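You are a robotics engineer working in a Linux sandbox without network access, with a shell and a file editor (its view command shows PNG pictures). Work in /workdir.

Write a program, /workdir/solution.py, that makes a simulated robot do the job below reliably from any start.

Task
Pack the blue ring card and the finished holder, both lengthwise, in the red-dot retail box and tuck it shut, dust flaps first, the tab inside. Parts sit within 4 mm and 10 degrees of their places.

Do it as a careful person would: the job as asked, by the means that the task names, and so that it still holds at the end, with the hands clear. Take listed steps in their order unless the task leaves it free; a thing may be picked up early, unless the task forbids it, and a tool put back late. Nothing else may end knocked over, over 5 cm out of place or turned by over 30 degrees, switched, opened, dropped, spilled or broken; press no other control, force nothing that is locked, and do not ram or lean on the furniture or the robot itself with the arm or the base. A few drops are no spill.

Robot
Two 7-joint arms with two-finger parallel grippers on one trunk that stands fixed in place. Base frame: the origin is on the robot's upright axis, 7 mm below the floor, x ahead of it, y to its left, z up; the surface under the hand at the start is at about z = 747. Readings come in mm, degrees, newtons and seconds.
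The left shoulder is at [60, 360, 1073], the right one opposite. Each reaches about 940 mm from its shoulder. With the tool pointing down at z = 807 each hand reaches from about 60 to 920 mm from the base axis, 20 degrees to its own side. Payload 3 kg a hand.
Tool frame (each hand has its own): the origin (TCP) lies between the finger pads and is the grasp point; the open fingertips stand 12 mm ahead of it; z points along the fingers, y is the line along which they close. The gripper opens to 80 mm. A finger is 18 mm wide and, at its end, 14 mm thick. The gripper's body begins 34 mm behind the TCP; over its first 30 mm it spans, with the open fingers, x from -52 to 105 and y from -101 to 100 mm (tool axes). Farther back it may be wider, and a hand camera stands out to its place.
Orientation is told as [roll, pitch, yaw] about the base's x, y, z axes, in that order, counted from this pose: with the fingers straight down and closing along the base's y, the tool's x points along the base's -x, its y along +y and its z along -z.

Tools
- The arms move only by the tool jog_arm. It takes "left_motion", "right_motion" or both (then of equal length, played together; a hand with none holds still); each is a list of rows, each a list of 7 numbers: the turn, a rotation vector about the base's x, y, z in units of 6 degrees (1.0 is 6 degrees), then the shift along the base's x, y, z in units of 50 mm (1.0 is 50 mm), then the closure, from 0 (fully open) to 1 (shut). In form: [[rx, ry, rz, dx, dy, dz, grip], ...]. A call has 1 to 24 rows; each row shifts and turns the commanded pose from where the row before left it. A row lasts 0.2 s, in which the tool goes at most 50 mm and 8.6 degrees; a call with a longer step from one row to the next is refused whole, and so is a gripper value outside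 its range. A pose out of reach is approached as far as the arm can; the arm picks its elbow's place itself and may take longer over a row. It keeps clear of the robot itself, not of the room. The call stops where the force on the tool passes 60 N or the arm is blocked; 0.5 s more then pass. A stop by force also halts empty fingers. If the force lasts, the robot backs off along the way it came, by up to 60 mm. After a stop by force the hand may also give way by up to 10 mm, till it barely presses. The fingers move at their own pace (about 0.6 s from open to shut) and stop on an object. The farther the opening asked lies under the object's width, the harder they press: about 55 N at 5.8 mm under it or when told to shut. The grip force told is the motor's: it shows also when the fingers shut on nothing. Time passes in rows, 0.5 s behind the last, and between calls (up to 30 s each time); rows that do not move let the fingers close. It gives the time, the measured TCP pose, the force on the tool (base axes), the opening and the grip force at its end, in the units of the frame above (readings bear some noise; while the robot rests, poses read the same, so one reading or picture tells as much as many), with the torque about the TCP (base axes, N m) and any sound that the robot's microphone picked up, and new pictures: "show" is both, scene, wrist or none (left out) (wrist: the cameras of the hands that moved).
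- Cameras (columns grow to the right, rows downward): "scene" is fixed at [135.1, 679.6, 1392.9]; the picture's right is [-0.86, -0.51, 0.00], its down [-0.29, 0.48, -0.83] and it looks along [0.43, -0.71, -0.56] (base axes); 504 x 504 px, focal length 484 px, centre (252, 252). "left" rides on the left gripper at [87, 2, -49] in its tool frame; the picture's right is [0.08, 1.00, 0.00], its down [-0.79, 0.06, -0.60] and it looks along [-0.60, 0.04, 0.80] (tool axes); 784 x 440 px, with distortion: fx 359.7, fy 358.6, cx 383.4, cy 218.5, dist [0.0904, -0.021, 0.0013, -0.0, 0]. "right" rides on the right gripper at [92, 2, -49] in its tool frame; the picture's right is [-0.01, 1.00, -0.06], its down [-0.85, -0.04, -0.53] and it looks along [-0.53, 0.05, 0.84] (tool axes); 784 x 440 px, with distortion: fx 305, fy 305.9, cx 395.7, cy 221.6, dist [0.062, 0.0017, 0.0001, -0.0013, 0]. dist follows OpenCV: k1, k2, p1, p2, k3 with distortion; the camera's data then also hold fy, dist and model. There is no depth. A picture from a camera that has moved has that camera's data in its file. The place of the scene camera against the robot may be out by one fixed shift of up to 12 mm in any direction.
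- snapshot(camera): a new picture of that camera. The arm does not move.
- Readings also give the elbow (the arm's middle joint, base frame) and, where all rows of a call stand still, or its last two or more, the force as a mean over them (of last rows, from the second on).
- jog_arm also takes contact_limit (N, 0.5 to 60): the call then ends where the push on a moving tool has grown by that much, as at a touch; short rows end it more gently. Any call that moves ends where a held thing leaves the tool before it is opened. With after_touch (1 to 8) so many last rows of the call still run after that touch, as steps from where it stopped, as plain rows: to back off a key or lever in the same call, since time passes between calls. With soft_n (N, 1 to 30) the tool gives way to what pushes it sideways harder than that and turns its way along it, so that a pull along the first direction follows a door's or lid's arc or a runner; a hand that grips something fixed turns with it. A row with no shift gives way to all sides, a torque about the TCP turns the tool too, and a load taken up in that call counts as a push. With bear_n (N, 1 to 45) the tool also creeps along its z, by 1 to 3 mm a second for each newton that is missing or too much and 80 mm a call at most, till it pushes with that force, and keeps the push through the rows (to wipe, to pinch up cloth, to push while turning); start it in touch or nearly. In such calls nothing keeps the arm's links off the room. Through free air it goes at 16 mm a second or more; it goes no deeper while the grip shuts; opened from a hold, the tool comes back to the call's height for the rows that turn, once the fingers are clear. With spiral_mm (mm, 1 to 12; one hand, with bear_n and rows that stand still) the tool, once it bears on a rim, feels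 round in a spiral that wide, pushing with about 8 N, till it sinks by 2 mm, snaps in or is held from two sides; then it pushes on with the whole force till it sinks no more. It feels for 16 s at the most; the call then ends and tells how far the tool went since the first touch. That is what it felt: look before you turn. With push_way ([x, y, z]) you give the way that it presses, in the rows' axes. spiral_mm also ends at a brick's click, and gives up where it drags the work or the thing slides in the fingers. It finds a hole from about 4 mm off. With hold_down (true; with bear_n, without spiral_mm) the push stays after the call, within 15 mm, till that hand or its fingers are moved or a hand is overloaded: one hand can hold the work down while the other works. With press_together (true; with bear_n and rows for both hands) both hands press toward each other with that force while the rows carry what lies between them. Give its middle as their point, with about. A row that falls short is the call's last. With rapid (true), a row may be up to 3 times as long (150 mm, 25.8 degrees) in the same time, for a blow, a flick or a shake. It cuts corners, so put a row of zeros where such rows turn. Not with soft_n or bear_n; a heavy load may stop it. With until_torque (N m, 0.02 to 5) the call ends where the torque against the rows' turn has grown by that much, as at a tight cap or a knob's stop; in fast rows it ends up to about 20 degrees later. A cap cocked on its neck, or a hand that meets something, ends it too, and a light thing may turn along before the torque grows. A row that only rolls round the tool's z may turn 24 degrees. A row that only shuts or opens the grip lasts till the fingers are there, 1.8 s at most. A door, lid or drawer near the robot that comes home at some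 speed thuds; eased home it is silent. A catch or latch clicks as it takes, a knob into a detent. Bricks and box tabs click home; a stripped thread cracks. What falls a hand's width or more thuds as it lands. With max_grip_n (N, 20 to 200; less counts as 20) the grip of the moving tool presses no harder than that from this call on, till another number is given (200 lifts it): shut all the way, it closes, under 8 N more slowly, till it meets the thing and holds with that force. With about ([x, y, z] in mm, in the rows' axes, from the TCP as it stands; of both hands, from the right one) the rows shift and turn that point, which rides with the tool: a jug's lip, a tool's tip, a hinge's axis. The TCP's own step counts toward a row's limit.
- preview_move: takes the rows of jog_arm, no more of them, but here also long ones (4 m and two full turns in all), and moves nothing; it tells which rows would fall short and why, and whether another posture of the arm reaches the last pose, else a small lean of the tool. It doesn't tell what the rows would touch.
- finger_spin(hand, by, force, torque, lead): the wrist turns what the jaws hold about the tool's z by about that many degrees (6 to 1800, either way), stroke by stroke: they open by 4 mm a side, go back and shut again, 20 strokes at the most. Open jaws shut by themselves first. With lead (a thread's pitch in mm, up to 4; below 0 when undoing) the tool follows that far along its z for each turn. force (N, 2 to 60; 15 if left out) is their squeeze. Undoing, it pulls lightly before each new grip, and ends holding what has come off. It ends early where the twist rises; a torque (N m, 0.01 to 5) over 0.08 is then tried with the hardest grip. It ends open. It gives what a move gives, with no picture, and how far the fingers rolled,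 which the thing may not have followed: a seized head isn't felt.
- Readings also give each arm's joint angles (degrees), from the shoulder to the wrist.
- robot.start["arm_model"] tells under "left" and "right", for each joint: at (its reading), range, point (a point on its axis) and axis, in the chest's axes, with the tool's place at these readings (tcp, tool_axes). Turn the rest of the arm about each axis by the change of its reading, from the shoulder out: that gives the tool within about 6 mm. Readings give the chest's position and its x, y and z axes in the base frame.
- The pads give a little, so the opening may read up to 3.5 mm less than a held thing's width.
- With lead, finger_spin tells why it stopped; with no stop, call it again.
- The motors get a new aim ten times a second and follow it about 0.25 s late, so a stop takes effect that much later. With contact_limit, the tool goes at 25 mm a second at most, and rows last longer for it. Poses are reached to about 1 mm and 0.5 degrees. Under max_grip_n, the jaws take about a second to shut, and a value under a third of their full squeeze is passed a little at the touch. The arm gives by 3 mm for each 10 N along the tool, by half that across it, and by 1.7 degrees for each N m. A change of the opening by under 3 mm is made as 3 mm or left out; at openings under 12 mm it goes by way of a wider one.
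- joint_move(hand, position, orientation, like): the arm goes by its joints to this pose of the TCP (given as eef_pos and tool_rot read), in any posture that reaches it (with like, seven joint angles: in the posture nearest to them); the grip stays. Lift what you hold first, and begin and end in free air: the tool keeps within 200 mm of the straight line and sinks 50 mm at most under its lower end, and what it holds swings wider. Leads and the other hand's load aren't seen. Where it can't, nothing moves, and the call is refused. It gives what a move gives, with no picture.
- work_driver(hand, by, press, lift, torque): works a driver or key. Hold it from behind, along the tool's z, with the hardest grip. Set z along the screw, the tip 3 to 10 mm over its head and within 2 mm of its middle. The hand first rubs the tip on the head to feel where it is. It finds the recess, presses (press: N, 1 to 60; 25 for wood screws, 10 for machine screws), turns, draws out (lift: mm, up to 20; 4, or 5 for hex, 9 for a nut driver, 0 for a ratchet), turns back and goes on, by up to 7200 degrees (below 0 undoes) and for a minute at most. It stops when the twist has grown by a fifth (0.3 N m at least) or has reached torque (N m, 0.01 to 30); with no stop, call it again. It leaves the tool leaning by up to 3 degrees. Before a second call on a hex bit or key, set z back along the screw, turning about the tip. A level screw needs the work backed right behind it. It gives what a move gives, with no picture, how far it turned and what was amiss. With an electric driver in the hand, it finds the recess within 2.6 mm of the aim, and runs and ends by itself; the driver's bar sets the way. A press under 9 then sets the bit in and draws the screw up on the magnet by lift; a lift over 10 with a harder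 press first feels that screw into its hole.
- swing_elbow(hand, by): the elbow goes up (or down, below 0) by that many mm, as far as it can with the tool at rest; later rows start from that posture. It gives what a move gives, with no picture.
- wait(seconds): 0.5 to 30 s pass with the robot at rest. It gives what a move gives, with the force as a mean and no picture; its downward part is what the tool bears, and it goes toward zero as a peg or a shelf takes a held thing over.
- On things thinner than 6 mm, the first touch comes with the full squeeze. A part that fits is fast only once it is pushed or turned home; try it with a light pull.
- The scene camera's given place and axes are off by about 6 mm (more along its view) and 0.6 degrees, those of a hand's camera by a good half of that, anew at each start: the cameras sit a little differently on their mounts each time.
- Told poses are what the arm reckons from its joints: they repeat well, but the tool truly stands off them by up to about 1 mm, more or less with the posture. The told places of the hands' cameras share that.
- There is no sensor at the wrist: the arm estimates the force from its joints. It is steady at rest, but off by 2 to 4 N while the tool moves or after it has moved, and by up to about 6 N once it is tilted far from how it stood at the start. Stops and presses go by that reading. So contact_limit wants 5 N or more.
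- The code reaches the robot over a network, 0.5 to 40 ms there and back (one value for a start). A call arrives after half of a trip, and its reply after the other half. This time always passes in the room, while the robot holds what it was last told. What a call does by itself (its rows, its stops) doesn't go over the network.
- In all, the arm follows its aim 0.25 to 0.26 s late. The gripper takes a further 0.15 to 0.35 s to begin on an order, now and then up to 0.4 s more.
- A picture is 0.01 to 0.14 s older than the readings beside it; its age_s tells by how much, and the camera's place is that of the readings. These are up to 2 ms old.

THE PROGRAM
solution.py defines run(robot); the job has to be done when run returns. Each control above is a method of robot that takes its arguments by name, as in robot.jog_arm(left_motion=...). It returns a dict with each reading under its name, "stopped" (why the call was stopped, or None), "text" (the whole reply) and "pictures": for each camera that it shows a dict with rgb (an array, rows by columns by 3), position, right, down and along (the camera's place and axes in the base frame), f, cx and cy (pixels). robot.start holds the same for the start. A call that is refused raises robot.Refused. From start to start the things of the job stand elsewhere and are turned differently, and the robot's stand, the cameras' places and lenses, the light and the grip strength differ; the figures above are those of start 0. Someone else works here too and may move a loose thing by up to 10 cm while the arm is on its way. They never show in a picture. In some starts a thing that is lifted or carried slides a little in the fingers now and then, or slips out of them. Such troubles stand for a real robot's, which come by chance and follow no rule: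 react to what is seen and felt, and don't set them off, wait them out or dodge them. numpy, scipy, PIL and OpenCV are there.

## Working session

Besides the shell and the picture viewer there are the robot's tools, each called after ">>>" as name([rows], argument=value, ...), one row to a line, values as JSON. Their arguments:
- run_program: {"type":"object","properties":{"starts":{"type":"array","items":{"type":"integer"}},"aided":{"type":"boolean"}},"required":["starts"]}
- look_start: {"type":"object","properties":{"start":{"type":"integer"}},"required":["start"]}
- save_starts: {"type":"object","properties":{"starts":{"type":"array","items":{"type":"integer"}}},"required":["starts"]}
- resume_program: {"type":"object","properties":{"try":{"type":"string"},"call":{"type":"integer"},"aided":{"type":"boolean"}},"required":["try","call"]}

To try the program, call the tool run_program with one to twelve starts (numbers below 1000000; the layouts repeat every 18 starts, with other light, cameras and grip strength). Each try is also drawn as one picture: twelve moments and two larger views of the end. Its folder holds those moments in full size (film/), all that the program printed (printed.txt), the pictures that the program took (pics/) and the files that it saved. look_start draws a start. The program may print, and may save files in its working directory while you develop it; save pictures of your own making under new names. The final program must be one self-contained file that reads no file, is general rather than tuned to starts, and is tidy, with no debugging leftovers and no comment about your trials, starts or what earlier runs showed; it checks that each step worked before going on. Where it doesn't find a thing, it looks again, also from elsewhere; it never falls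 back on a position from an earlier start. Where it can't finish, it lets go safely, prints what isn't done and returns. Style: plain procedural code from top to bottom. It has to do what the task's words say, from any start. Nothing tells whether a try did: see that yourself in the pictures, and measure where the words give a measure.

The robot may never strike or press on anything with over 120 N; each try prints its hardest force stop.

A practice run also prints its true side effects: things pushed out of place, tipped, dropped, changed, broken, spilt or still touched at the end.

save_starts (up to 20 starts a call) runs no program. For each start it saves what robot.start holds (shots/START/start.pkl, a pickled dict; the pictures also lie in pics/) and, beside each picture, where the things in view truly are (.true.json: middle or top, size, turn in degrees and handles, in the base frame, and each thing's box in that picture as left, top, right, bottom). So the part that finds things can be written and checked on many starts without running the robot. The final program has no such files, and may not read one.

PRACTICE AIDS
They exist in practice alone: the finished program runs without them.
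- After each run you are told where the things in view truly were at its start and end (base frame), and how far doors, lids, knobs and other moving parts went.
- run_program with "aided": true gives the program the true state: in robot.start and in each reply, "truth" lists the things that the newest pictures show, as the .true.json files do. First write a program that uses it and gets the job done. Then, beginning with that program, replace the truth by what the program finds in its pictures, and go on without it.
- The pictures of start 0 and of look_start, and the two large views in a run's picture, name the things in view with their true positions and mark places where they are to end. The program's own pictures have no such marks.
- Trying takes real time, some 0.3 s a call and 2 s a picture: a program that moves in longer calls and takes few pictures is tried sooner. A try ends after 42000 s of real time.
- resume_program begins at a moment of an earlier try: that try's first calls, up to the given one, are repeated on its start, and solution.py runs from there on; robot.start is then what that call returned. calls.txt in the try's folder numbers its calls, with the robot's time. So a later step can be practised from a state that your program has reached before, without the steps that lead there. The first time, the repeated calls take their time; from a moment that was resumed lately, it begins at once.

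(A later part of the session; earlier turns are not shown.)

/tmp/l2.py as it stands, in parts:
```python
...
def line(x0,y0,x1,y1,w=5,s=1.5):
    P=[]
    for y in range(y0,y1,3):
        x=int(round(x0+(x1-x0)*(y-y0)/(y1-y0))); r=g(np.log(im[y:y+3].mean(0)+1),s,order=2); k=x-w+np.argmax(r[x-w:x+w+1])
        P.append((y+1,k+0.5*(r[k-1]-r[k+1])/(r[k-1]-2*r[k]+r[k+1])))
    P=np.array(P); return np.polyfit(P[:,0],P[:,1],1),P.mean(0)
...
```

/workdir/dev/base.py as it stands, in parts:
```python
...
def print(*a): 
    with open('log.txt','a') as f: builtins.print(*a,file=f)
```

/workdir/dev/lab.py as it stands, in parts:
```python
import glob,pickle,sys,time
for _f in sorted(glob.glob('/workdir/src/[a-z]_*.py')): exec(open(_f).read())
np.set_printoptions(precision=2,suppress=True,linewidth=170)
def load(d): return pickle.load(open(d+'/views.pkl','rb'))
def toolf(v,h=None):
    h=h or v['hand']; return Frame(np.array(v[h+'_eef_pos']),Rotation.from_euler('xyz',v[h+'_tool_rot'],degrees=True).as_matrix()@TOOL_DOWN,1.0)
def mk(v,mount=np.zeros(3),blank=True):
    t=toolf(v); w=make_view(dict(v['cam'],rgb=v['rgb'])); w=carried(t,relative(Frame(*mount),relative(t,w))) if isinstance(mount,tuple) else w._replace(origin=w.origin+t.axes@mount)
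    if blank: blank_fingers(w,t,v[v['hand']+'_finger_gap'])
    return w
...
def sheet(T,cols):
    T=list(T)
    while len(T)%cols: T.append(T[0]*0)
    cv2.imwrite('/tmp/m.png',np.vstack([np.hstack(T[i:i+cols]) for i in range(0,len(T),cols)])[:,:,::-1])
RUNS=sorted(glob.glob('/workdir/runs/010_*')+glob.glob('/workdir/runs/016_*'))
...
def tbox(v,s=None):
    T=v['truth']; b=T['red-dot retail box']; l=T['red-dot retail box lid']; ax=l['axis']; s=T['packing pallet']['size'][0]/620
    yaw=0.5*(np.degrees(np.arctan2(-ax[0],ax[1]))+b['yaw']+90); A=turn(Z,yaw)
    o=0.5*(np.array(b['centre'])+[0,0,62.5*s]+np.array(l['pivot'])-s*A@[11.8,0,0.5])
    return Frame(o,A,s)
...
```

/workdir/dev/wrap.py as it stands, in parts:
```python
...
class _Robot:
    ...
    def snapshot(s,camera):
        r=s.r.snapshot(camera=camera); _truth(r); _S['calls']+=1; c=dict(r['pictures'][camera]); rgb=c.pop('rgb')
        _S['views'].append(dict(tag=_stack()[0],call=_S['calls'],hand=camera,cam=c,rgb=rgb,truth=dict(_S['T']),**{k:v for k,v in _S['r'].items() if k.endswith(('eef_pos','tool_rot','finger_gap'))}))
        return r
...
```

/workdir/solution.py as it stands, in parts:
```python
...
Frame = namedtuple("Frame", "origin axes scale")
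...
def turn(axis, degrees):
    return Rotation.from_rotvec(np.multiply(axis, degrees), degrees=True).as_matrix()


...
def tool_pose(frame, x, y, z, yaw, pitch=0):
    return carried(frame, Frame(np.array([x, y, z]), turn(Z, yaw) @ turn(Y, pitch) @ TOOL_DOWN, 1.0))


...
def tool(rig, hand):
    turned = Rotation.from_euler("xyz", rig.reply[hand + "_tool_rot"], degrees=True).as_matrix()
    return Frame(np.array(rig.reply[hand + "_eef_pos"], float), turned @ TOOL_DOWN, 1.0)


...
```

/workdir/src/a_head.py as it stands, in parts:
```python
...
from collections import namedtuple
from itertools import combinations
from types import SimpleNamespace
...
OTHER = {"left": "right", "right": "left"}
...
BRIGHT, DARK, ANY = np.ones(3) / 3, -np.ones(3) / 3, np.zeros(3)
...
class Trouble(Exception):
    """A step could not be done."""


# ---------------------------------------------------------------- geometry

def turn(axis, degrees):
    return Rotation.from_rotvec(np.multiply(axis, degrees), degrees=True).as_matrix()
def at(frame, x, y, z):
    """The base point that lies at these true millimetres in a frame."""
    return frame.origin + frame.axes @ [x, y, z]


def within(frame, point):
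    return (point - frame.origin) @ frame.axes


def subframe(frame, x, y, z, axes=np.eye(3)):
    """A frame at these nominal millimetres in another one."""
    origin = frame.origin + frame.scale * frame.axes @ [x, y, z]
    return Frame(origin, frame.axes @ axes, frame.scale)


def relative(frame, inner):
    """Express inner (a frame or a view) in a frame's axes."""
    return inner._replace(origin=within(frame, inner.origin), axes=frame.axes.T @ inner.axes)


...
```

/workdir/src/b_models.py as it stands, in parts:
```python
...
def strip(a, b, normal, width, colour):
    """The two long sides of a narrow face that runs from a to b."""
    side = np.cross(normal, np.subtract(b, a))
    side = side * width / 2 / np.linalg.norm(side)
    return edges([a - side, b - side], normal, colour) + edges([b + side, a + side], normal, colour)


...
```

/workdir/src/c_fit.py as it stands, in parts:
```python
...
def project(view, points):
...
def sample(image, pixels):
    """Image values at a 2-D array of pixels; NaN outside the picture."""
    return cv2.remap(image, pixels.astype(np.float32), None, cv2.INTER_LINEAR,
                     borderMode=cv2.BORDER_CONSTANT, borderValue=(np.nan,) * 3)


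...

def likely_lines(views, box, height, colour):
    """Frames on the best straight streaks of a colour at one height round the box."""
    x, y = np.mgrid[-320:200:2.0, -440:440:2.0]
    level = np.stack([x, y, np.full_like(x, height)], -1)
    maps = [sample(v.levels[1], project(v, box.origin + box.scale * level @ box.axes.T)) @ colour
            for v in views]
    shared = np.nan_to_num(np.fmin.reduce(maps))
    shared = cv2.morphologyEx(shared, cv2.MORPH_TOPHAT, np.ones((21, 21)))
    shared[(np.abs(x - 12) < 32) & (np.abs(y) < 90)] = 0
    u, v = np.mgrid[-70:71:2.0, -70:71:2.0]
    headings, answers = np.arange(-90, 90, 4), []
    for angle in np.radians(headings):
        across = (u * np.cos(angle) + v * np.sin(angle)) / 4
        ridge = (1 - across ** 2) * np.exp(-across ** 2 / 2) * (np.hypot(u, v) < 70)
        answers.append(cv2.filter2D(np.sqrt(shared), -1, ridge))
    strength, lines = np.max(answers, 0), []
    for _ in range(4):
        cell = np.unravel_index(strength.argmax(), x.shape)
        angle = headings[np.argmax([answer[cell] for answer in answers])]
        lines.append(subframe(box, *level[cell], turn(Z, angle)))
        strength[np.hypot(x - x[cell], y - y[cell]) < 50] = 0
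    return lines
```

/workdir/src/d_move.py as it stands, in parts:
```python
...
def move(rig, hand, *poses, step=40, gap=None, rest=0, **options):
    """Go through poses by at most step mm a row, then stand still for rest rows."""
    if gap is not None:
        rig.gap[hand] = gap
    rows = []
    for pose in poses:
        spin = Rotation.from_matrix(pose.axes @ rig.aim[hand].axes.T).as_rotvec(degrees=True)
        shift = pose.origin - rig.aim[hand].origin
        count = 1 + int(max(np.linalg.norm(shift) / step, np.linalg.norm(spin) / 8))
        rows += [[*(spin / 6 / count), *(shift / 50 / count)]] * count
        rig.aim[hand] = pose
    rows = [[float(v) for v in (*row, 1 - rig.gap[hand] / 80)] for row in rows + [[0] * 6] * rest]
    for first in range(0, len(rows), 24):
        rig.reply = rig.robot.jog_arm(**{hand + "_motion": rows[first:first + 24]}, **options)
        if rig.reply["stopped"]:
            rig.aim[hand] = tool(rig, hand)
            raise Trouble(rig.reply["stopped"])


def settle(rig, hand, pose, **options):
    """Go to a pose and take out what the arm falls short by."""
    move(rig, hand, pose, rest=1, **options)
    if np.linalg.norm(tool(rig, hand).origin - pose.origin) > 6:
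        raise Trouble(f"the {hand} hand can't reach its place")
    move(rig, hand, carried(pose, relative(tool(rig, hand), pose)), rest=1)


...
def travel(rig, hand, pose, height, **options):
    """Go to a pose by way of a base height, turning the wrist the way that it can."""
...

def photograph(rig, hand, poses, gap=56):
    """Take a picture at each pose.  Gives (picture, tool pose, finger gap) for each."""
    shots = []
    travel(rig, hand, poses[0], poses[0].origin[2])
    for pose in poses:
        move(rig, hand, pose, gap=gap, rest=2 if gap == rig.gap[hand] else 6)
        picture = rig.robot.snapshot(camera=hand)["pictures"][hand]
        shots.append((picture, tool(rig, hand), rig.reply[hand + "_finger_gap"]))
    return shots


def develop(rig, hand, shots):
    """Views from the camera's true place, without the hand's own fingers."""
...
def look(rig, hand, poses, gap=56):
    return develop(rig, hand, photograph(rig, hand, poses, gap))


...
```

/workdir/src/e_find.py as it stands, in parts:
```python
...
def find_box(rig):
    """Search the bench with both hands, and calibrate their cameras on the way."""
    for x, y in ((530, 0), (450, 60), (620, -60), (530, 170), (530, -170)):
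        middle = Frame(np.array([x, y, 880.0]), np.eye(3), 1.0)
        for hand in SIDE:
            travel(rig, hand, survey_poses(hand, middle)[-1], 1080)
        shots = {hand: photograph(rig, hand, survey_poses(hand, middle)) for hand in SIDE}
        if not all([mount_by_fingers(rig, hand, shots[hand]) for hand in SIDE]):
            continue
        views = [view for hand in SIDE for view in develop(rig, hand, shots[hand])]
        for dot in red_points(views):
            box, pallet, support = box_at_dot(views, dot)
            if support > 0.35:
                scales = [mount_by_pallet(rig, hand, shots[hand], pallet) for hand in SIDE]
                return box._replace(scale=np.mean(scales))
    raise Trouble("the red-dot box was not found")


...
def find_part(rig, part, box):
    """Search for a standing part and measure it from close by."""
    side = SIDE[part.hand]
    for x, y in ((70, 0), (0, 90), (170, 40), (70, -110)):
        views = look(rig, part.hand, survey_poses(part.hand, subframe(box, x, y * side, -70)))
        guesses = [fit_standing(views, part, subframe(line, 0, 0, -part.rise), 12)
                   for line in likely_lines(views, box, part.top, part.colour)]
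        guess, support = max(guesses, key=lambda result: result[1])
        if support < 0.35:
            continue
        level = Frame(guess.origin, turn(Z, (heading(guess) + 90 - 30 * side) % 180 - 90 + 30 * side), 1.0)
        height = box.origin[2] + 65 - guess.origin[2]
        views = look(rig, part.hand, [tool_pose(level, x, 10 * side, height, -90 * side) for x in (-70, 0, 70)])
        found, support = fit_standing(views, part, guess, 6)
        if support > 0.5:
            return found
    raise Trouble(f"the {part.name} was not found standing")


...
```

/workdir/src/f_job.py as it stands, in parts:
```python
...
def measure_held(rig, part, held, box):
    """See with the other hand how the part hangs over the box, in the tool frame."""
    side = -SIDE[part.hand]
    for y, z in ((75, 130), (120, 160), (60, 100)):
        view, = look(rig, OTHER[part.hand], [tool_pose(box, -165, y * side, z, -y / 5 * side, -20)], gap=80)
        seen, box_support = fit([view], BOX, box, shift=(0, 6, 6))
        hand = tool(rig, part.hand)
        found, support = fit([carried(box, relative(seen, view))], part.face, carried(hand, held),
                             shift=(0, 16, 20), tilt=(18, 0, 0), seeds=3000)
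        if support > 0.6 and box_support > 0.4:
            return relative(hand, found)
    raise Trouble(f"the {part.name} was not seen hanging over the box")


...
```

>>> resume_program(try="018_start30", call=103)

```text
start 30: the program ran to its end; ended at 153 s after 11 calls; force stops 0; side effects: retail holder is still touched; picture: runs/020_start30/film.png
truly, at the start (base frame, mm): ring card middle [394.0, -194.0, 792.0], turned 92.0 degrees; finished holder middle [395.0, 196.0, 768.0], turned 162.0 degrees; red-dot retail box right dust flap middle [489.0, -69.0, 875.0], turned to 92.0 degrees (shut 0.0, open 90.0); red-dot retail box tuck tab middle [499.0, 13.0, 895.0], turned to 20.0 degrees (shut 90.0, open 22.0); red-dot retail box lid middle [499.0, 13.0, 878.0], turned to 100.0 degrees (shut 0.0, open 110.0); red-dot retail box left dust flap middle [483.0, 93.0, 875.0], turned to 92.0 degrees (shut 0.0, open 90.0); red-dot retail box middle [485.0, 12.0, 805.0], turned -88.0 degrees; green-sealed box middle [559.0, 448.0, 798.0], turned -91.0 degrees; red-sealed box middle [617.0, 445.0, 798.0], turned -91.0 degrees; packing pallet middle [446.0, 11.0, 757.0], turned -88.0 degrees; blue-sealed box middle [675.0, 446.0, 798.0], turned -91.0 degrees; retail box leaflet middle [753.0, 39.0, 864.0], turned -92.0 degrees; orange-sealed box middle [733.0, 442.0, 798.0], turned -91.0 degrees; ribbed foam stand middle [646.0, 446.0, 748.0], turned -91.0 degrees
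truly, at the end (base frame, mm): ring card middle [491.0, 12.0, 795.0], turned 92.0 degrees; finished holder middle [482.0, 11.0, 936.0], turned -87.0 degrees; red-dot retail box tuck tab middle [516.0, 14.0, 887.0], turned to 11.5 degrees (shut 90.0, open 22.0); red-dot retail box right dust flap middle [488.0, -69.0, 875.0], turned to 91.4 degrees (shut 0.0, open 90.0); red-dot retail box lid middle [504.0, 13.0, 874.0], turned to 138.8 degrees (shut 0.0, open 110.0); red-dot retail box left dust flap middle [482.0, 93.0, 875.0], turned to 91.4 degrees (shut 0.0, open 90.0); red-dot retail box middle [484.0, 12.0, 805.0], turned -88.0 degrees; packing pallet middle [446.0, 11.0, 757.0], turned -88.0 degrees; retail box leaflet middle [753.0, 39.0, 864.0], turned -92.0 degrees
truly, parts that move: red-dot retail box right dust flap turns from 0 (shut) to 90 (open) degrees: 92 at the start, 91.4 to 92 on the way, 91.4 at the end; red-dot retail box tuck tab turns from 90 (shut) to 22 (open) degrees: 20 at the start, 11.5 to 20 on the way, 11.5 at the end; red-dot retail box lid turns from 0 (shut) to 110 (open) degrees: 100 at the start, 100 to 138.8 on the way, 138.8 at the end; red-dot retail box left dust flap turns from 0 (shut) to 90 (open) degrees: 92 at the start, 91.4 to 92 on the way, 91.4 at the end
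 approached as far as the arm can: row 1
right_eef_pos: [406.3, -310.8, 1037.2]
right_tool_rot: [-0.1, 0.1, 61.9]
right_contact_force: [-0.8, -0.3, 1.2]
right_wrist_torque: [-0.04, -0.05, 0.0]
right_finger_gap: 55.8
right_grip_force: 0.1
right_joint angles: [29.4, -35.8, -20.9, 155.9, -14.2, 58.8, -42.2]
right_elbow: [-31.9, -446.0, 1373.8]
chest position: [0.0, 0.2, 1073.0]
chest axes: [[1.0, 0.0, 0.0], [0.0, 1.0, 0.0], [0.0, 0.0, 1.0]]
{'stopped': None, 't': 150.1, 'left_eef_pos': [483.4, -25.2, 964.9], 'left_tool_rot': [-1.1, 1.2, 92.5], 'left_contact_force': [-2.5, 3.0, -2.0], 'left_wrist_torque': [-0.48, -0.4, 0.1], 'left_finger_gap': 5.1, 'left_grip_force': 38.1, 'left_joint angles': [-78.2, -22.2, 117.7, 120.7, 26.1, 49.9, 117.0], 'left_elbow': [100.0, 193.0, 1350.9], 'left hand out of reach, approached as far as the arm can': 'row 1', 'pictures': {}}
(-165, -75, 130, 15, -20) right hand would fall short: row 1 (row 1: the arm would meet the other arm; short by 39.0 mm and 7.0 degrees; no clear posture re
(-165, -75, 175, 15, 0) right hand would fall short: row 1 (row 1: the arm would meet the other arm; short by 96.0 mm and 17.0 degrees; no clear posture r
(-165, -40, 175, 10, 0) right hand would fall short: row 1 (row 1: the arm would meet the other arm; short by 137.0 mm and 24.0 degrees; no clear posture 
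(-140, -75, 165, 15, 0) right hand would fall short: row 1 (row 1: the arm would meet the other arm; short by 105.0 mm and 19.0 degrees; no clear posture 
(-140, -120, 175, 28, 0) right hand would fall short: row 1 (row 1: the arm would meet the other arm; short by 53.0 mm and 8.0 degrees; no clear posture re
(-185, -190, 175, 15, 0) every row is in reach
(-185, -190, 150, 15, -10) every row is in reach
(-165, -75, 150, 15, -10) right hand would fall short: row 1 (row 1: the arm would meet the other arm; short by 78.0 mm and 14.0 degrees; no clear posture r
{'stopped': None, 't': 152.5, 'right_eef_pos': [298.8, -301.9, 1011.8], 'right_tool_rot': [0.1, -12.5, 62.0], 'right_contact_force': [-0.1, -0.5, 0.7], 'right_wrist_torque': [-0.02, 0.16, -0.09], 'right_finger_gap': 79.8, 'right_grip_force': 0.1, 'right_joint angles': [59.8, -98.2, -56.1, 173.8, -55.3, 89.2, -7.3], 'right_elbow': [-41.1, -670.0, 1074.0], 'right hand out of reach, approached as far as the arm can': 'row 8 (row 8: joint 2, 4 at its end (1 is at the shoulder); short by 6.0 mm and 1.0 degrees)', "right joints allow a turn about the tool's z of": [120.0, -200.0], 'pictures': {}}
```

```bash
cd /workdir && for d in runs/016_*; do echo $d; grep -E "^(before|release|landed|want)" $d/printed.txt | cut -c1-70 | tr '\n' ';'; echo; done; sed -n 81,83p dev/e8.py; python - <<'E'
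exec(open('/workdir/dev/lab.py').read())
for d in RUNS:
    L=load(d)
    o=''
    for t in ('cardheld','holderheld'):
        v=[v for v in L if v['tag']==t][-1]; b=tbox(v); r=relative(b,toolf(v)); o+=f" {v['hand']} {r.origin.round()} other yaw {v[OTHER[v['hand']]+'_tool_rot'][2]}"
    print(d[-7:],b.origin.round(),o)
E
```

```text
runs/016_start19

runs/016_start20

runs/016_start21

runs/016_start22

runs/016_start23

runs/016_start24

runs/016_start26

runs/016_start27

    def held(tag):
        t=truth()['finished holder']; th=np.degrees((t['foot_top_z'][1]-t['foot_top_z'][0]-56*s)/(146*s)); c=(np.array(t['centre'])-o)@A
        print(tag,'holder tilt %.1f'%th,c.round(1),((pose('left')[0]-o)@A).round(1),S['r']['left_finger_gap']); return th,c
_start0 [552.  45. 882.]  left [-151.  111.   70.] other yaw 90.4 right [-151. -130.   60.] other yaw -89.7
_start7 [539.   0. 863.]  left [-151.  108.   69.] other yaw 88.2 right [-150. -131.   61.] other yaw -91.9
start19 [524.  71. 864.]  left [-152.  110.   69.] other yaw 84.4 right [-147. -132.   59.] other yaw -95.7
start20 [533. -52. 885.]  left [-149.  110.   71.] other yaw 88.2 right [-151. -129.   60.] other yaw -92.1
start21 [484. -28. 870.]  left [-150.  109.   70.] other yaw 92.1 right [-148. -132.   60.] other yaw 92.1
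start22 [ 571. -107.  883.]  left [-151.  108.   70.] other yaw 84.2 right [-148. -133.   60.] other yaw 84.1
start23 [492. -68. 876.]  left [-150.  111.   70.] other yaw 90.2 right [-150. -130.   59.] other yaw -89.6
start24 [572. -20. 870.]  left [-151.  109.   69.] other yaw 93.2 right [-149. -132.   59.] other yaw -86.7
start26 [ 603. -114.  867.]  left [-150.  110.   70.] other yaw 84.0 right [-151. -129.   60.] other yaw -96.0
start27 [532.   6. 865.]  left [-150.  111.   70.] other yaw 90.0 right [-151. -131.   61.] other yaw -89.9
```

```bash
cd /workdir && cat > dev/x1.py <<'E'

def run(robot):
    rig = SimpleNamespace(robot=robot, reply=robot.start)
    a=tool(rig,'right')
    box=Frame(np.array([485,12,867.]),turn(Z,2),1)
    def rows(poses):
        p0=a; R=[]
        for p in poses:
            R.append([*(Rotation.from_matrix(p.axes@p0.axes.T).as_rotvec(degrees=True)/6),*((p.origin-p0.origin)/50)]); p0=p
        return [[float(v) for v in r]+[0] for r in R]
    for k in (0,1):
      for z,pitch in((60,-20),(100,-22),(75,-30),(150,-10)):
        for d in (200,240):
          o=''
          for az in (30,40,50,60):
            x,y=-d*np.cos(np.radians(az)),-d*np.sin(np.radians(az))
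            t=robot.preview_move(right_motion=rows([tool_pose(box,x,y,z,az,pitch)]))['text']
            o+=f" {az}:"+('ok' if 'every row' in t else ('arm' if 'other arm' in t else 'body' if 'body' in t else 'joint')+t.split('short by ')[1].split('.')[0])
          print(k,z,pitch,d,o)
      robot.swing_elbow(hand='left',by=200)
E
cat src/[a-z]_*.py dev/x1.py > solution.py
```

```text
(no output)
```

>>> resume_program(try="018_start30", call=103)

```text
start 30: the program ran to its end; ended at 150 s after 66 calls; force stops 0; side effects: retail holder is still touched; picture: runs/021_start30/film.png
truly, at the start (base frame, mm): ring card middle [394.0, -194.0, 792.0], turned 92.0 degrees; finished holder middle [395.0, 196.0, 768.0], turned 162.0 degrees; red-dot retail box right dust flap middle [489.0, -69.0, 875.0], turned to 92.0 degrees (shut 0.0, open 90.0); red-dot retail box tuck tab middle [499.0, 13.0, 895.0], turned to 20.0 degrees (shut 90.0, open 22.0); red-dot retail box lid middle [499.0, 13.0, 878.0], turned to 100.0 degrees (shut 0.0, open 110.0); red-dot retail box left dust flap middle [483.0, 93.0, 875.0], turned to 92.0 degrees (shut 0.0, open 90.0); red-dot retail box middle [485.0, 12.0, 805.0], turned -88.0 degrees; green-sealed box middle [559.0, 448.0, 798.0], turned -91.0 degrees; red-sealed box middle [617.0, 445.0, 798.0], turned -91.0 degrees; packing pallet middle [446.0, 11.0, 757.0], turned -88.0 degrees; blue-sealed box middle [675.0, 446.0, 798.0], turned -91.0 degrees; retail box leaflet middle [753.0, 39.0, 864.0], turned -92.0 degrees; orange-sealed box middle [733.0, 442.0, 798.0], turned -91.0 degrees; ribbed foam stand middle [646.0, 446.0, 748.0], turned -91.0 degrees
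truly, at the end (base frame, mm): ring card middle [491.0, 12.0, 795.0], turned 92.0 degrees; finished holder middle [482.0, 11.0, 936.0], turned -87.0 degrees; red-dot retail box tuck tab middle [516.0, 14.0, 887.0], turned to 11.5 degrees (shut 90.0, open 22.0); red-dot retail box right dust flap middle [488.0, -69.0, 875.0], turned to 91.4 degrees (shut 0.0, open 90.0); red-dot retail box lid middle [504.0, 13.0, 874.0], turned to 138.8 degrees (shut 0.0, open 110.0); red-dot retail box left dust flap middle [482.0, 93.0, 875.0], turned to 91.4 degrees (shut 0.0, open 90.0); red-dot retail box middle [484.0, 12.0, 805.0], turned -88.0 degrees; packing pallet middle [446.0, 11.0, 757.0], turned -88.0 degrees; retail box leaflet middle [753.0, 39.0, 864.0], turned -92.0 degrees
truly, parts that move: red-dot retail box right dust flap turns from 0 (shut) to 90 (open) degrees: 92 at the start, 91.4 to 92 on the way, 91.4 at the end; red-dot retail box tuck tab turns from 90 (shut) to 22 (open) degrees: 20 at the start, 11.5 to 20 on the way, 11.5 at the end; red-dot retail box lid turns from 0 (shut) to 110 (open) degrees: 100 at the start, 100 to 138.8 on the way, 138.8 at the end; red-dot retail box left dust flap turns from 0 (shut) to 90 (open) degrees: 92 at the start, 91.4 to 92 on the way, 91.4 at the end
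0 60 -20 200  30:ok 40:ok 50:ok 60:ok
0 60 -20 240  30:ok 40:ok 50:ok 60:ok
0 100 -22 200  30:arm12 40:ok 50:ok 60:ok
0 100 -22 240  30:ok 40:body25 50:ok 60:ok
0 75 -30 200  30:ok 40:ok 50:ok 60:ok
0 75 -30 240  30:body95 40:body75 50:joint18 60:ok
0 150 -10 200  30:arm78 40:arm47 50:arm23 60:arm3
0 150 -10 240  30:arm35 40:ok 50:ok 60:ok
1 60 -20 200  30:ok 40:ok 50:ok 60:ok
1 60 -20 240  30:ok 40:ok 50:ok 60:ok
1 100 -22 200  30:ok 40:ok 50:ok 60:ok
1 100 -22 240  30:ok 40:ok 50:ok 60:ok
1 75 -30 200  30:ok 40:ok 50:ok 60:ok
1 75 -30 240  30:joint71 40:joint53 50:joint18 60:ok
1 150 -10 200  30:arm29 40:ok 50:ok 60:ok
1 150 -10 240  30:ok 40:ok 50:ok 60:ok
```

```bash
cd /workdir && cat > dev/t8.py <<'E'
exec(open('/workdir/dev/lab.py').read())
T=[]
for d in sorted(glob.glob('/workdir/runs/018_*')):
    L=load(d); V=[v for v in L if v['tag']=='find_part' and v['hand']=='left'][:3]; W=[mk(v,v['mount']) for v in V]; box=tbox(V[0])
    x, y = np.mgrid[-320:200:2.0, -440:440:2.0]
    level = np.stack([x, y, np.full_like(x, -82)], -1)
    maps = [sample(v.levels[1], project(v, box.origin + box.scale * level @ box.axes.T)) for v in W]
    sh=np.nan_to_num(np.fmin.reduce([m@BRIGHT for m in maps]))
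    for m in maps+[np.dstack([sh]*3)]:
        im=(np.clip(np.nan_to_num(m)/2.2,0,1)**0.8*255).astype(np.uint8); T.append(im)
    for l in likely_lines(W,box,-82,BRIGHT):
        p=[within(box,at(l,0,t,0))/box.scale for t in(-60,60)]; cv2.line(im,*[(int((q[1]+440)/2),int((q[0]+320)/2)) for q in p],(255,0,0))
sheet([t[::-1,::-1] for t in T],4)
E
python dev/t8.py
```

```text
(no output)
```

View /tmp/m.png

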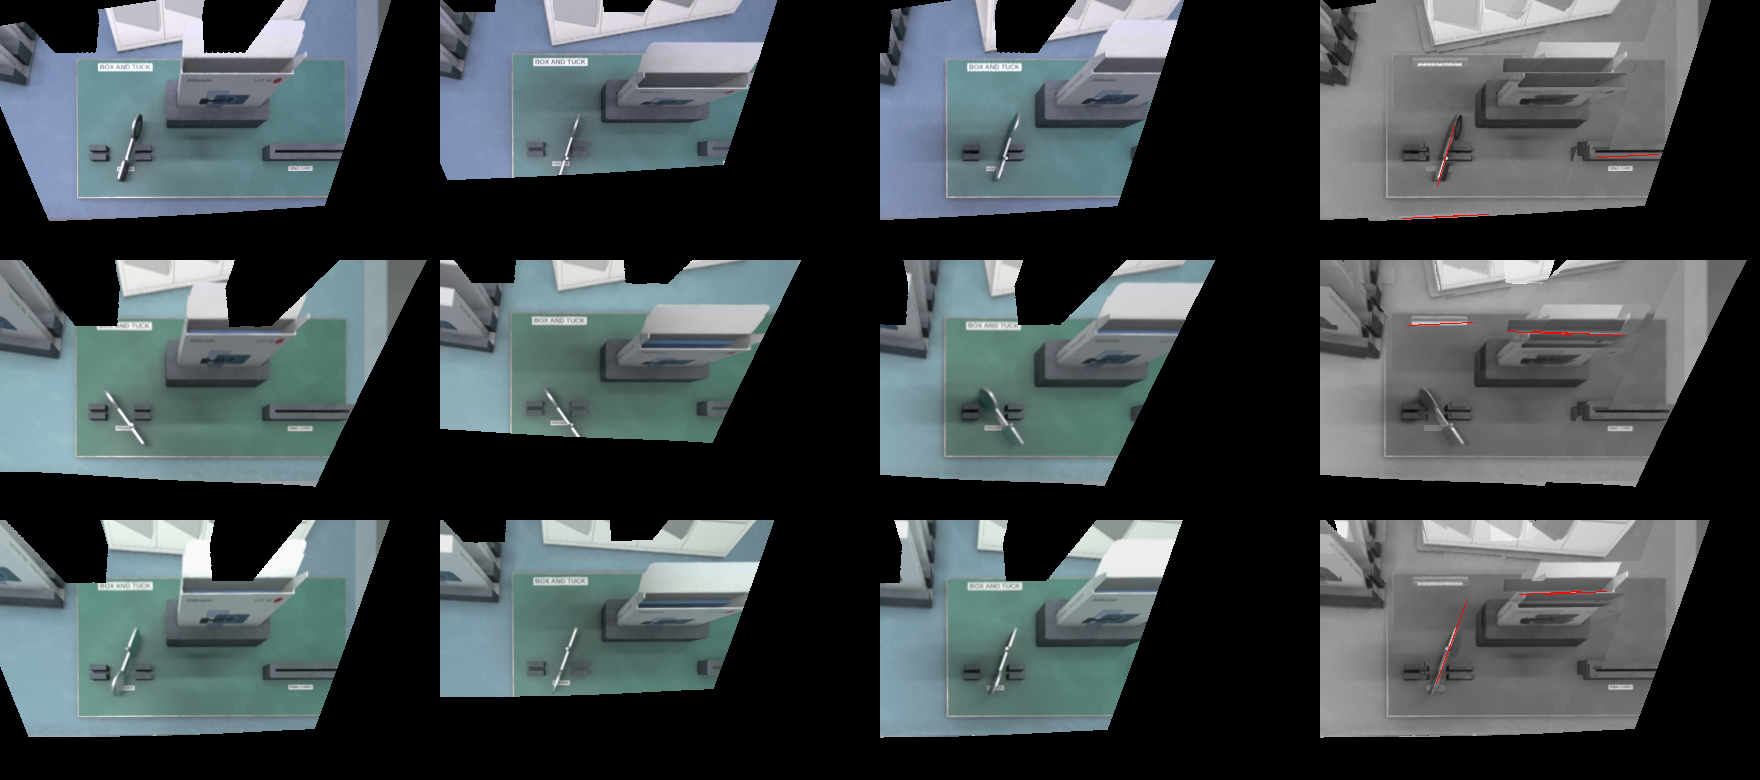

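```bash
cd /workdir && cat > dev/ed.py <<'E'
def sub(f,a,b):
    f='/workdir/src/'+f+'.py'; s=open(f).read(); assert s.count(a)==1,(f,a,s.count(a)); open(f,'w').write(s.replace(a,b))
def fn(f,name,new):
    """replace a whole function"""
    import re
    f='/workdir/src/'+f+'.py'; s=open(f).read(); m=re.search(r'^def '+name+r'\(.*?(?=^\S|\Z)',s[:],re.S|re.M) 
    i=s.index('def '+name+'('); m=re.search(r'^\S',s[i+4:].split('\n',1)[1],re.M); j=i+4+len(s[i+4:].split('\n',1)[0])+1+m.start() if m else len(s)
    open(f,'w').write(s[:i]+(new.strip('\n')+'\n\n\n' if new else '')+s[j:])
E
python - <<'E'
exec(open('/workdir/dev/ed.py').read())
fn('c_fit','likely_lines','''
def likely_lines(views, box, height, colour):
    """Frames on the best straight streaks of a colour at about one height round the box."""
    x, y = np.mgrid[-320:200:2.0, -440:440:2.0]
    level = np.stack([x, y, np.full_like(x, height)], -1)
    maps = np.array([[sample(view.levels[1], project(view, box.origin + box.scale * sheet @ box.axes.T))
                      for view in views] for sheet in (level - 6 * Z, level, level + 6 * Z)]) @ colour
    shared = np.nan_to_num(np.fmin.reduce(maps, 1)).max(0)
    shared = cv2.morphologyEx(shared, cv2.MORPH_TOPHAT, np.ones((21, 21)))
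    shared[np.isfinite(maps[1]).sum(0) < 2] = 0
    corners = np.mgrid[-15:42:2j, -87:87:2j, height:30:2j].reshape(3, -1).T
    for view in views:
        eye = within(box, view.origin) / box.scale
        shadow = eye + (corners - eye) * (height - eye[2]) / (corners - eye)[:, 2:]
        cv2.fillConvexPoly(shared, cv2.convexHull(((shadow - level[0, 0])[:, 1::-1] / 2).astype(np.int32)), 0)
    u, v = np.mgrid[-70:71:2.0, -70:71:2.0]
    headings, answers = np.arange(-90, 90, 4), []
    for angle in np.radians(headings):
        across = (u * np.cos(angle) + v * np.sin(angle)) / 5
        ridge = (1 - across ** 2) * np.exp(-across ** 2 / 2) * (np.hypot(u, v) < 70)
        answers.append(cv2.filter2D(shared, -1, ridge))
    strength, lines = np.max(answers, 0), []
    for _ in range(4):
        cell = np.unravel_index(strength.argmax(), x.shape)
        angle = headings[np.argmax([answer[cell] for answer in answers])]
        lines.append(subframe(box, *level[cell], turn(Z, angle)))
        strength[np.hypot(x - x[cell], y - y[cell]) < 50] = 0
    return lines
''')
sub('e_find','((70, 0), (0, 90), (170, 40), (70, -110))','((30, 0), (0, 90), (150, 40), (50, -110))')
sub('d_move','''        if rig.reply["stopped"]:
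            rig.aim[hand] = tool(rig, hand)
            raise Trouble(rig.reply["stopped"])
''','''        if rig.reply["stopped"]:
            rig.aim[hand] = tool(rig, hand)
            raise Trouble(rig.reply["stopped"])
        if "out of reach" in rig.reply["text"]:
            rig.aim[hand] = tool(rig, hand)
            raise OutOfReach(f"the {hand} hand can't reach its place")
''')
fn('d_move','settle','''
def settle(rig, hand, pose, **options):
    """Go to a pose and take out what the arm is off by."""
    move(rig, hand, pose, rest=1, **options)
    rig.aim[hand] = tool(rig, hand)
    move(rig, hand, pose, rest=1)
''')
sub('a_head','''    """A step could not be done."""
''','''    """A step could not be done."""


class OutOfReach(Trouble):
    """An arm stopped short of a pose."""
''')
sub('a_head','from itertools','from contextlib import suppress\nfrom itertools')
fn('d_move','photograph','''
def photograph(rig, hand, poses, gap=56):
    """Take a picture as near to each pose as the arm gets.  Gives (picture, tool pose, finger gap)."""
    shots = []
    for pose in poses:
        with suppress(OutOfReach):
            travel(rig, hand, pose, pose.origin[2])
        move(rig, hand, gap=gap, rest=1 if gap == rig.gap[hand] else 6)
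        picture = rig.robot.snapshot(camera=hand)["pictures"][hand]
        shots.append((picture, tool(rig, hand), rig.reply[hand + "_finger_gap"]))
    return shots
''')
sub('f_job','''    for y, z in ((75, 130), (120, 160), (60, 100)):
        view, = look(rig, OTHER[part.hand], [tool_pose(box, -165, y * side, z, -y / 5 * side, -20)], gap=80)
''','''    for bearing, z, pitch in ((35, 85, -28), (48, 85, -28), (28, 110, -22)):
        post = tool_pose(subframe(box, 0, 0, 0, turn(Z, -bearing * side)), -195, 0, z, 0, pitch)
        view, = look(rig, OTHER[part.hand], [post], gap=80)
''')
E
sed -i 's/box=tbox(V\[0\])/box=tbox(V[0]); T=T[:]/; s/for m in maps+\[np.dstack(\[sh\]\*3)\]/for m in maps[:1]/' dev/t8.py; python dev/t8.py; cp /tmp/m.png /tmp/a.png
python - <<'E'
exec(open('/workdir/dev/lab.py').read())
T=[]
for d in sorted(glob.glob('/workdir/runs/018_*')):
    L=load(d); V=[v for v in L if v['tag']=='measure_box'][1::3][2:]
    for v in V[:4]: T.append(cv2.resize(v['rgb'][::-1,::-1][60:,330:470],None,fx=1.05,fy=1.05))
for d in RUNS[:12]:
    L=load(d); v=[v for v in L if v['tag']=='box2']; v=min(v,key=lambda v:abs(within(tbox(v),toolf(v).origin)[0])); T.append(cv2.resize(v['rgb'][::-1,::-1][60:,330:470],None,fx=1.05,fy=1.05))
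sheet(T,12)
a=cv2.imread('/tmp/a.png'); b=cv2.imread('/tmp/m.png'); cv2.imwrite('/tmp/m.png',np.vstack([cv2.resize(a,(b.shape[1],a.shape[0])),b]))
E
```

```text
(no output)
```

View /tmp/m.png

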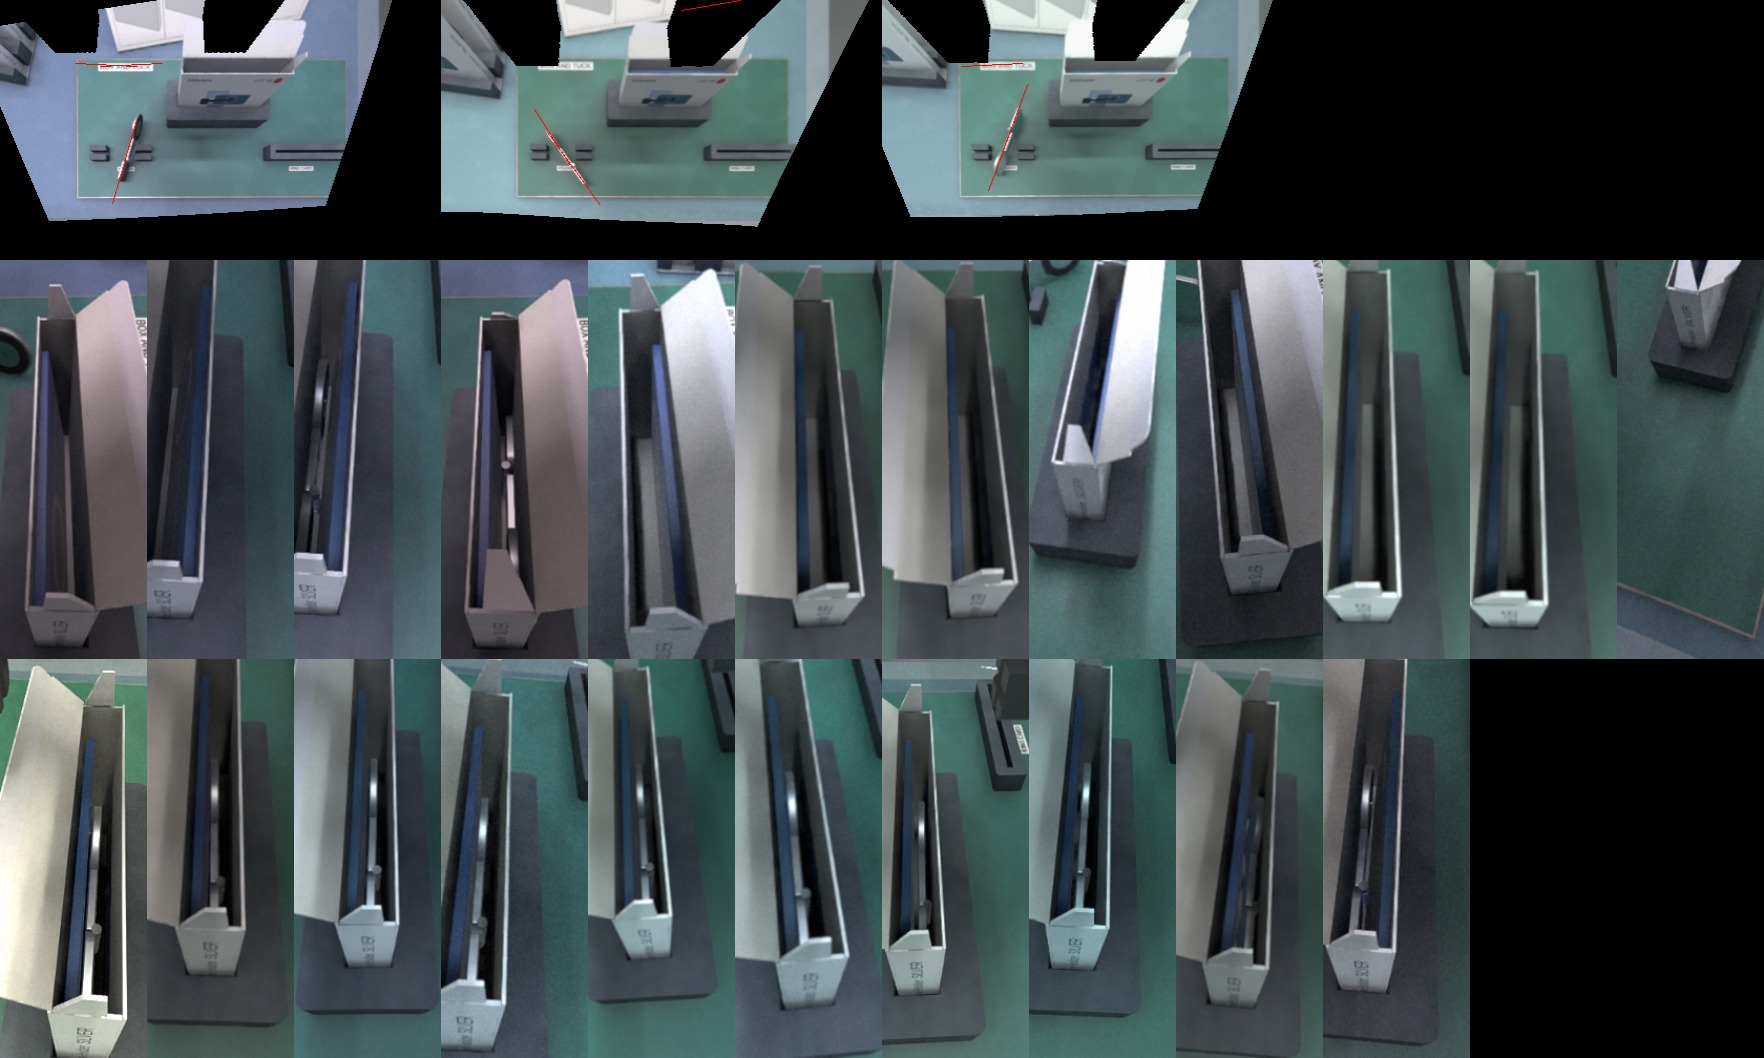

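```bash
cd /workdir && ls runs/016_start26; for s in 26 27; do cat runs/016_start$s/*.txt | grep -E "card held|card in|cardin|holder held|open|^before|^release|^landed" | cut -c1-210; done; for d in runs/016_*; do cat $d/*.txt | grep -E "^(before|release|want)"  | cut -c1-70 | tr '\n' ';'; echo; done
```

```text
calls.txt
film
film.png
log.txt
pics
printed.txt
solution.py
views.pkl
card held: box 0,0 t0 | card 4.9,1.5,36 t0 y0 | lid 140 tab 11  F[0.7, -1.0, 2.6]
open: box 0,0 t0 | card 4.9,1.5,-9 t0 y0 | lid 140 tab 11 
before holder tilt 5.6 [-3.  -0.3 57.4] [ -2.7 -37.9  89.9] 5.1
holder held: box 0,0 t0 | card 4.9,1.5,-9 t0 y0 | holder -1.1,0.9,55 t90 y0 | lid 140 tab 11  F[-0.2, 0.7, -0.3]
release holder tilt 4.8 [-1.1  0.9 -7.6] [ -0.8 -37.6  24.8] 5.1
open: box 0,0 t0 | card 4.9,1.5,-9 t0 y0 | holder -4.0,-0.4,-33 t97 y0 | lid 140 tab 11 
landed holder tilt 2.8 [ -4.   -0.4 -95.6] [ -0.8 -37.5  24.6] 12.2
released: box 1,0 t0 | card 4.9,1.5,-9 t0 y0 | holder -1.0,-0.1,-33 t90 y0 | lid 22 tab 103 
card held: box 0,0 t0 | card 5.0,0.0,35 t0 y0 | lid 138 tab 11  F[1.0, -1.0, 1.1]
open: box 0,0 t0 | card -1.0,0.0,-9 t8 y0 | lid 138 tab 11 
before holder tilt 0.1 [-3.  -1.  63.1] [ -2.6 -37.4  89.7] 4.8
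holder held: box 0,0 t0 | card -1.0,0.0,-9 t8 y0 | holder -1.0,1.0,54 t90 y0 | lid 138 tab 11  F[-1.0, -0.5, -0.8]
release holder tilt 5.1 [-1.   1.  -4.9] [ -0.4 -33.4  24.6] 4.8
open: box 1,0 t0 | card -4.0,0.0,-9 t5 y0 | holder 8.0,1.0,-32 t90 y0 | lid 136 tab 12 
landed holder tilt 3.0 [  9.    1.  -90.9] [ -0.4 -33.4  24.4] 12.8
released: box 1,0 t0 | card 0.0,0.0,-9 t0 y0 | holder 8.0,1.0,-32 t90 y0 | lid 23 tab 103 
before holder tilt 8.0 [-3.6 -4.3 56.9] [ -3.8 -37.5  89.8] 4.7;want 5.2;release holder tilt 4.6 [-0.9 -1.1 -6.1] [ -1.7 -35.2  24.7] 4.7;released: box 0,-1 t1 | card 8.0,0.8,-9 t1 y0 | holder -0.1,1.0,-32 t8;
before holder tilt 3.1 [-2.  -1.1 58.2] [ -2.3 -39.6  90.2] 4.6;want 5.2;release holder tilt 5.1 [ 0.   0.  -7.8] [ -0.2 -37.6  25.5] 4.6;released: box 0,0 t0 | card 6.0,0.2,-9 t0 y0 | holder 0.0,-1.0,-34 t90;
before holder tilt 3.4 [-2.   1.1 60. ] [ -1.9 -36.4  89.5] 4.7;want 3.3;release holder tilt 3.4 [ 0.  0. -4.] [  0.4 -37.   24.7] 4.7;released: box 0,0 t0 | card 6.0,-0.2,-9 t0 y0 | holder 0.0,0.0,-32 t90;
before holder tilt 2.6 [-3.2  1.7 60.1] [ -3.  -38.2  89.9] 5.1;want 3.3;release holder tilt 3.8 [-1.  -0.1 -5.9] [ -1.  -39.3  24.9] 5.1;released: box 1,0 t0 | card 5.2,-1.5,-9 t0 y-1 | holder -2.0,-0.2,-34 ;
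before holder tilt 3.4 [-3.  1. 61.] [ -3.6 -36.1  90. ] 4.9;want 2.5;release holder tilt 1.7 [-2.  0. -4.] [ -1.8 -37.2  24.5] 4.9;released: box 1,-0 t0 | card 5.0,-0.0,-9 t0 y0 | holder -3.0,5.0,-32 t;
before holder tilt 3.4 [-3.1 -0.8 60. ] [ -3.2 -36.7  89.7] 5.1;want 3.3;release holder tilt 3.4 [-1.   0.1 -4. ] [ -1.1 -36.5  25.2] 5.1;released: box 0,0 t0 | card 6.9,-1.4,-9 t0 y0 | holder -2.0,0.1,-33 t9;
before holder tilt 5.6 [-3.  -0.3 57.4] [ -2.7 -37.9  89.9] 5.1;want 5.2;release holder tilt 4.8 [-1.1  0.9 -7.6] [ -0.8 -37.6  24.8] 5.1;released: box 1,0 t0 | card 4.9,1.5,-9 t0 y0 | holder -1.0,-0.1,-33 t9;
before holder tilt 0.1 [-3.  -1.  63.1] [ -2.6 -37.4  89.7] 4.8;want 5.2;release holder tilt 5.1 [-1.   1.  -4.9] [ -0.4 -33.4  24.6] 4.8;released: box 1,0 t0 | card 0.0,0.0,-9 t0 y0 | holder 8.0,1.0,-32 t90 ;
```

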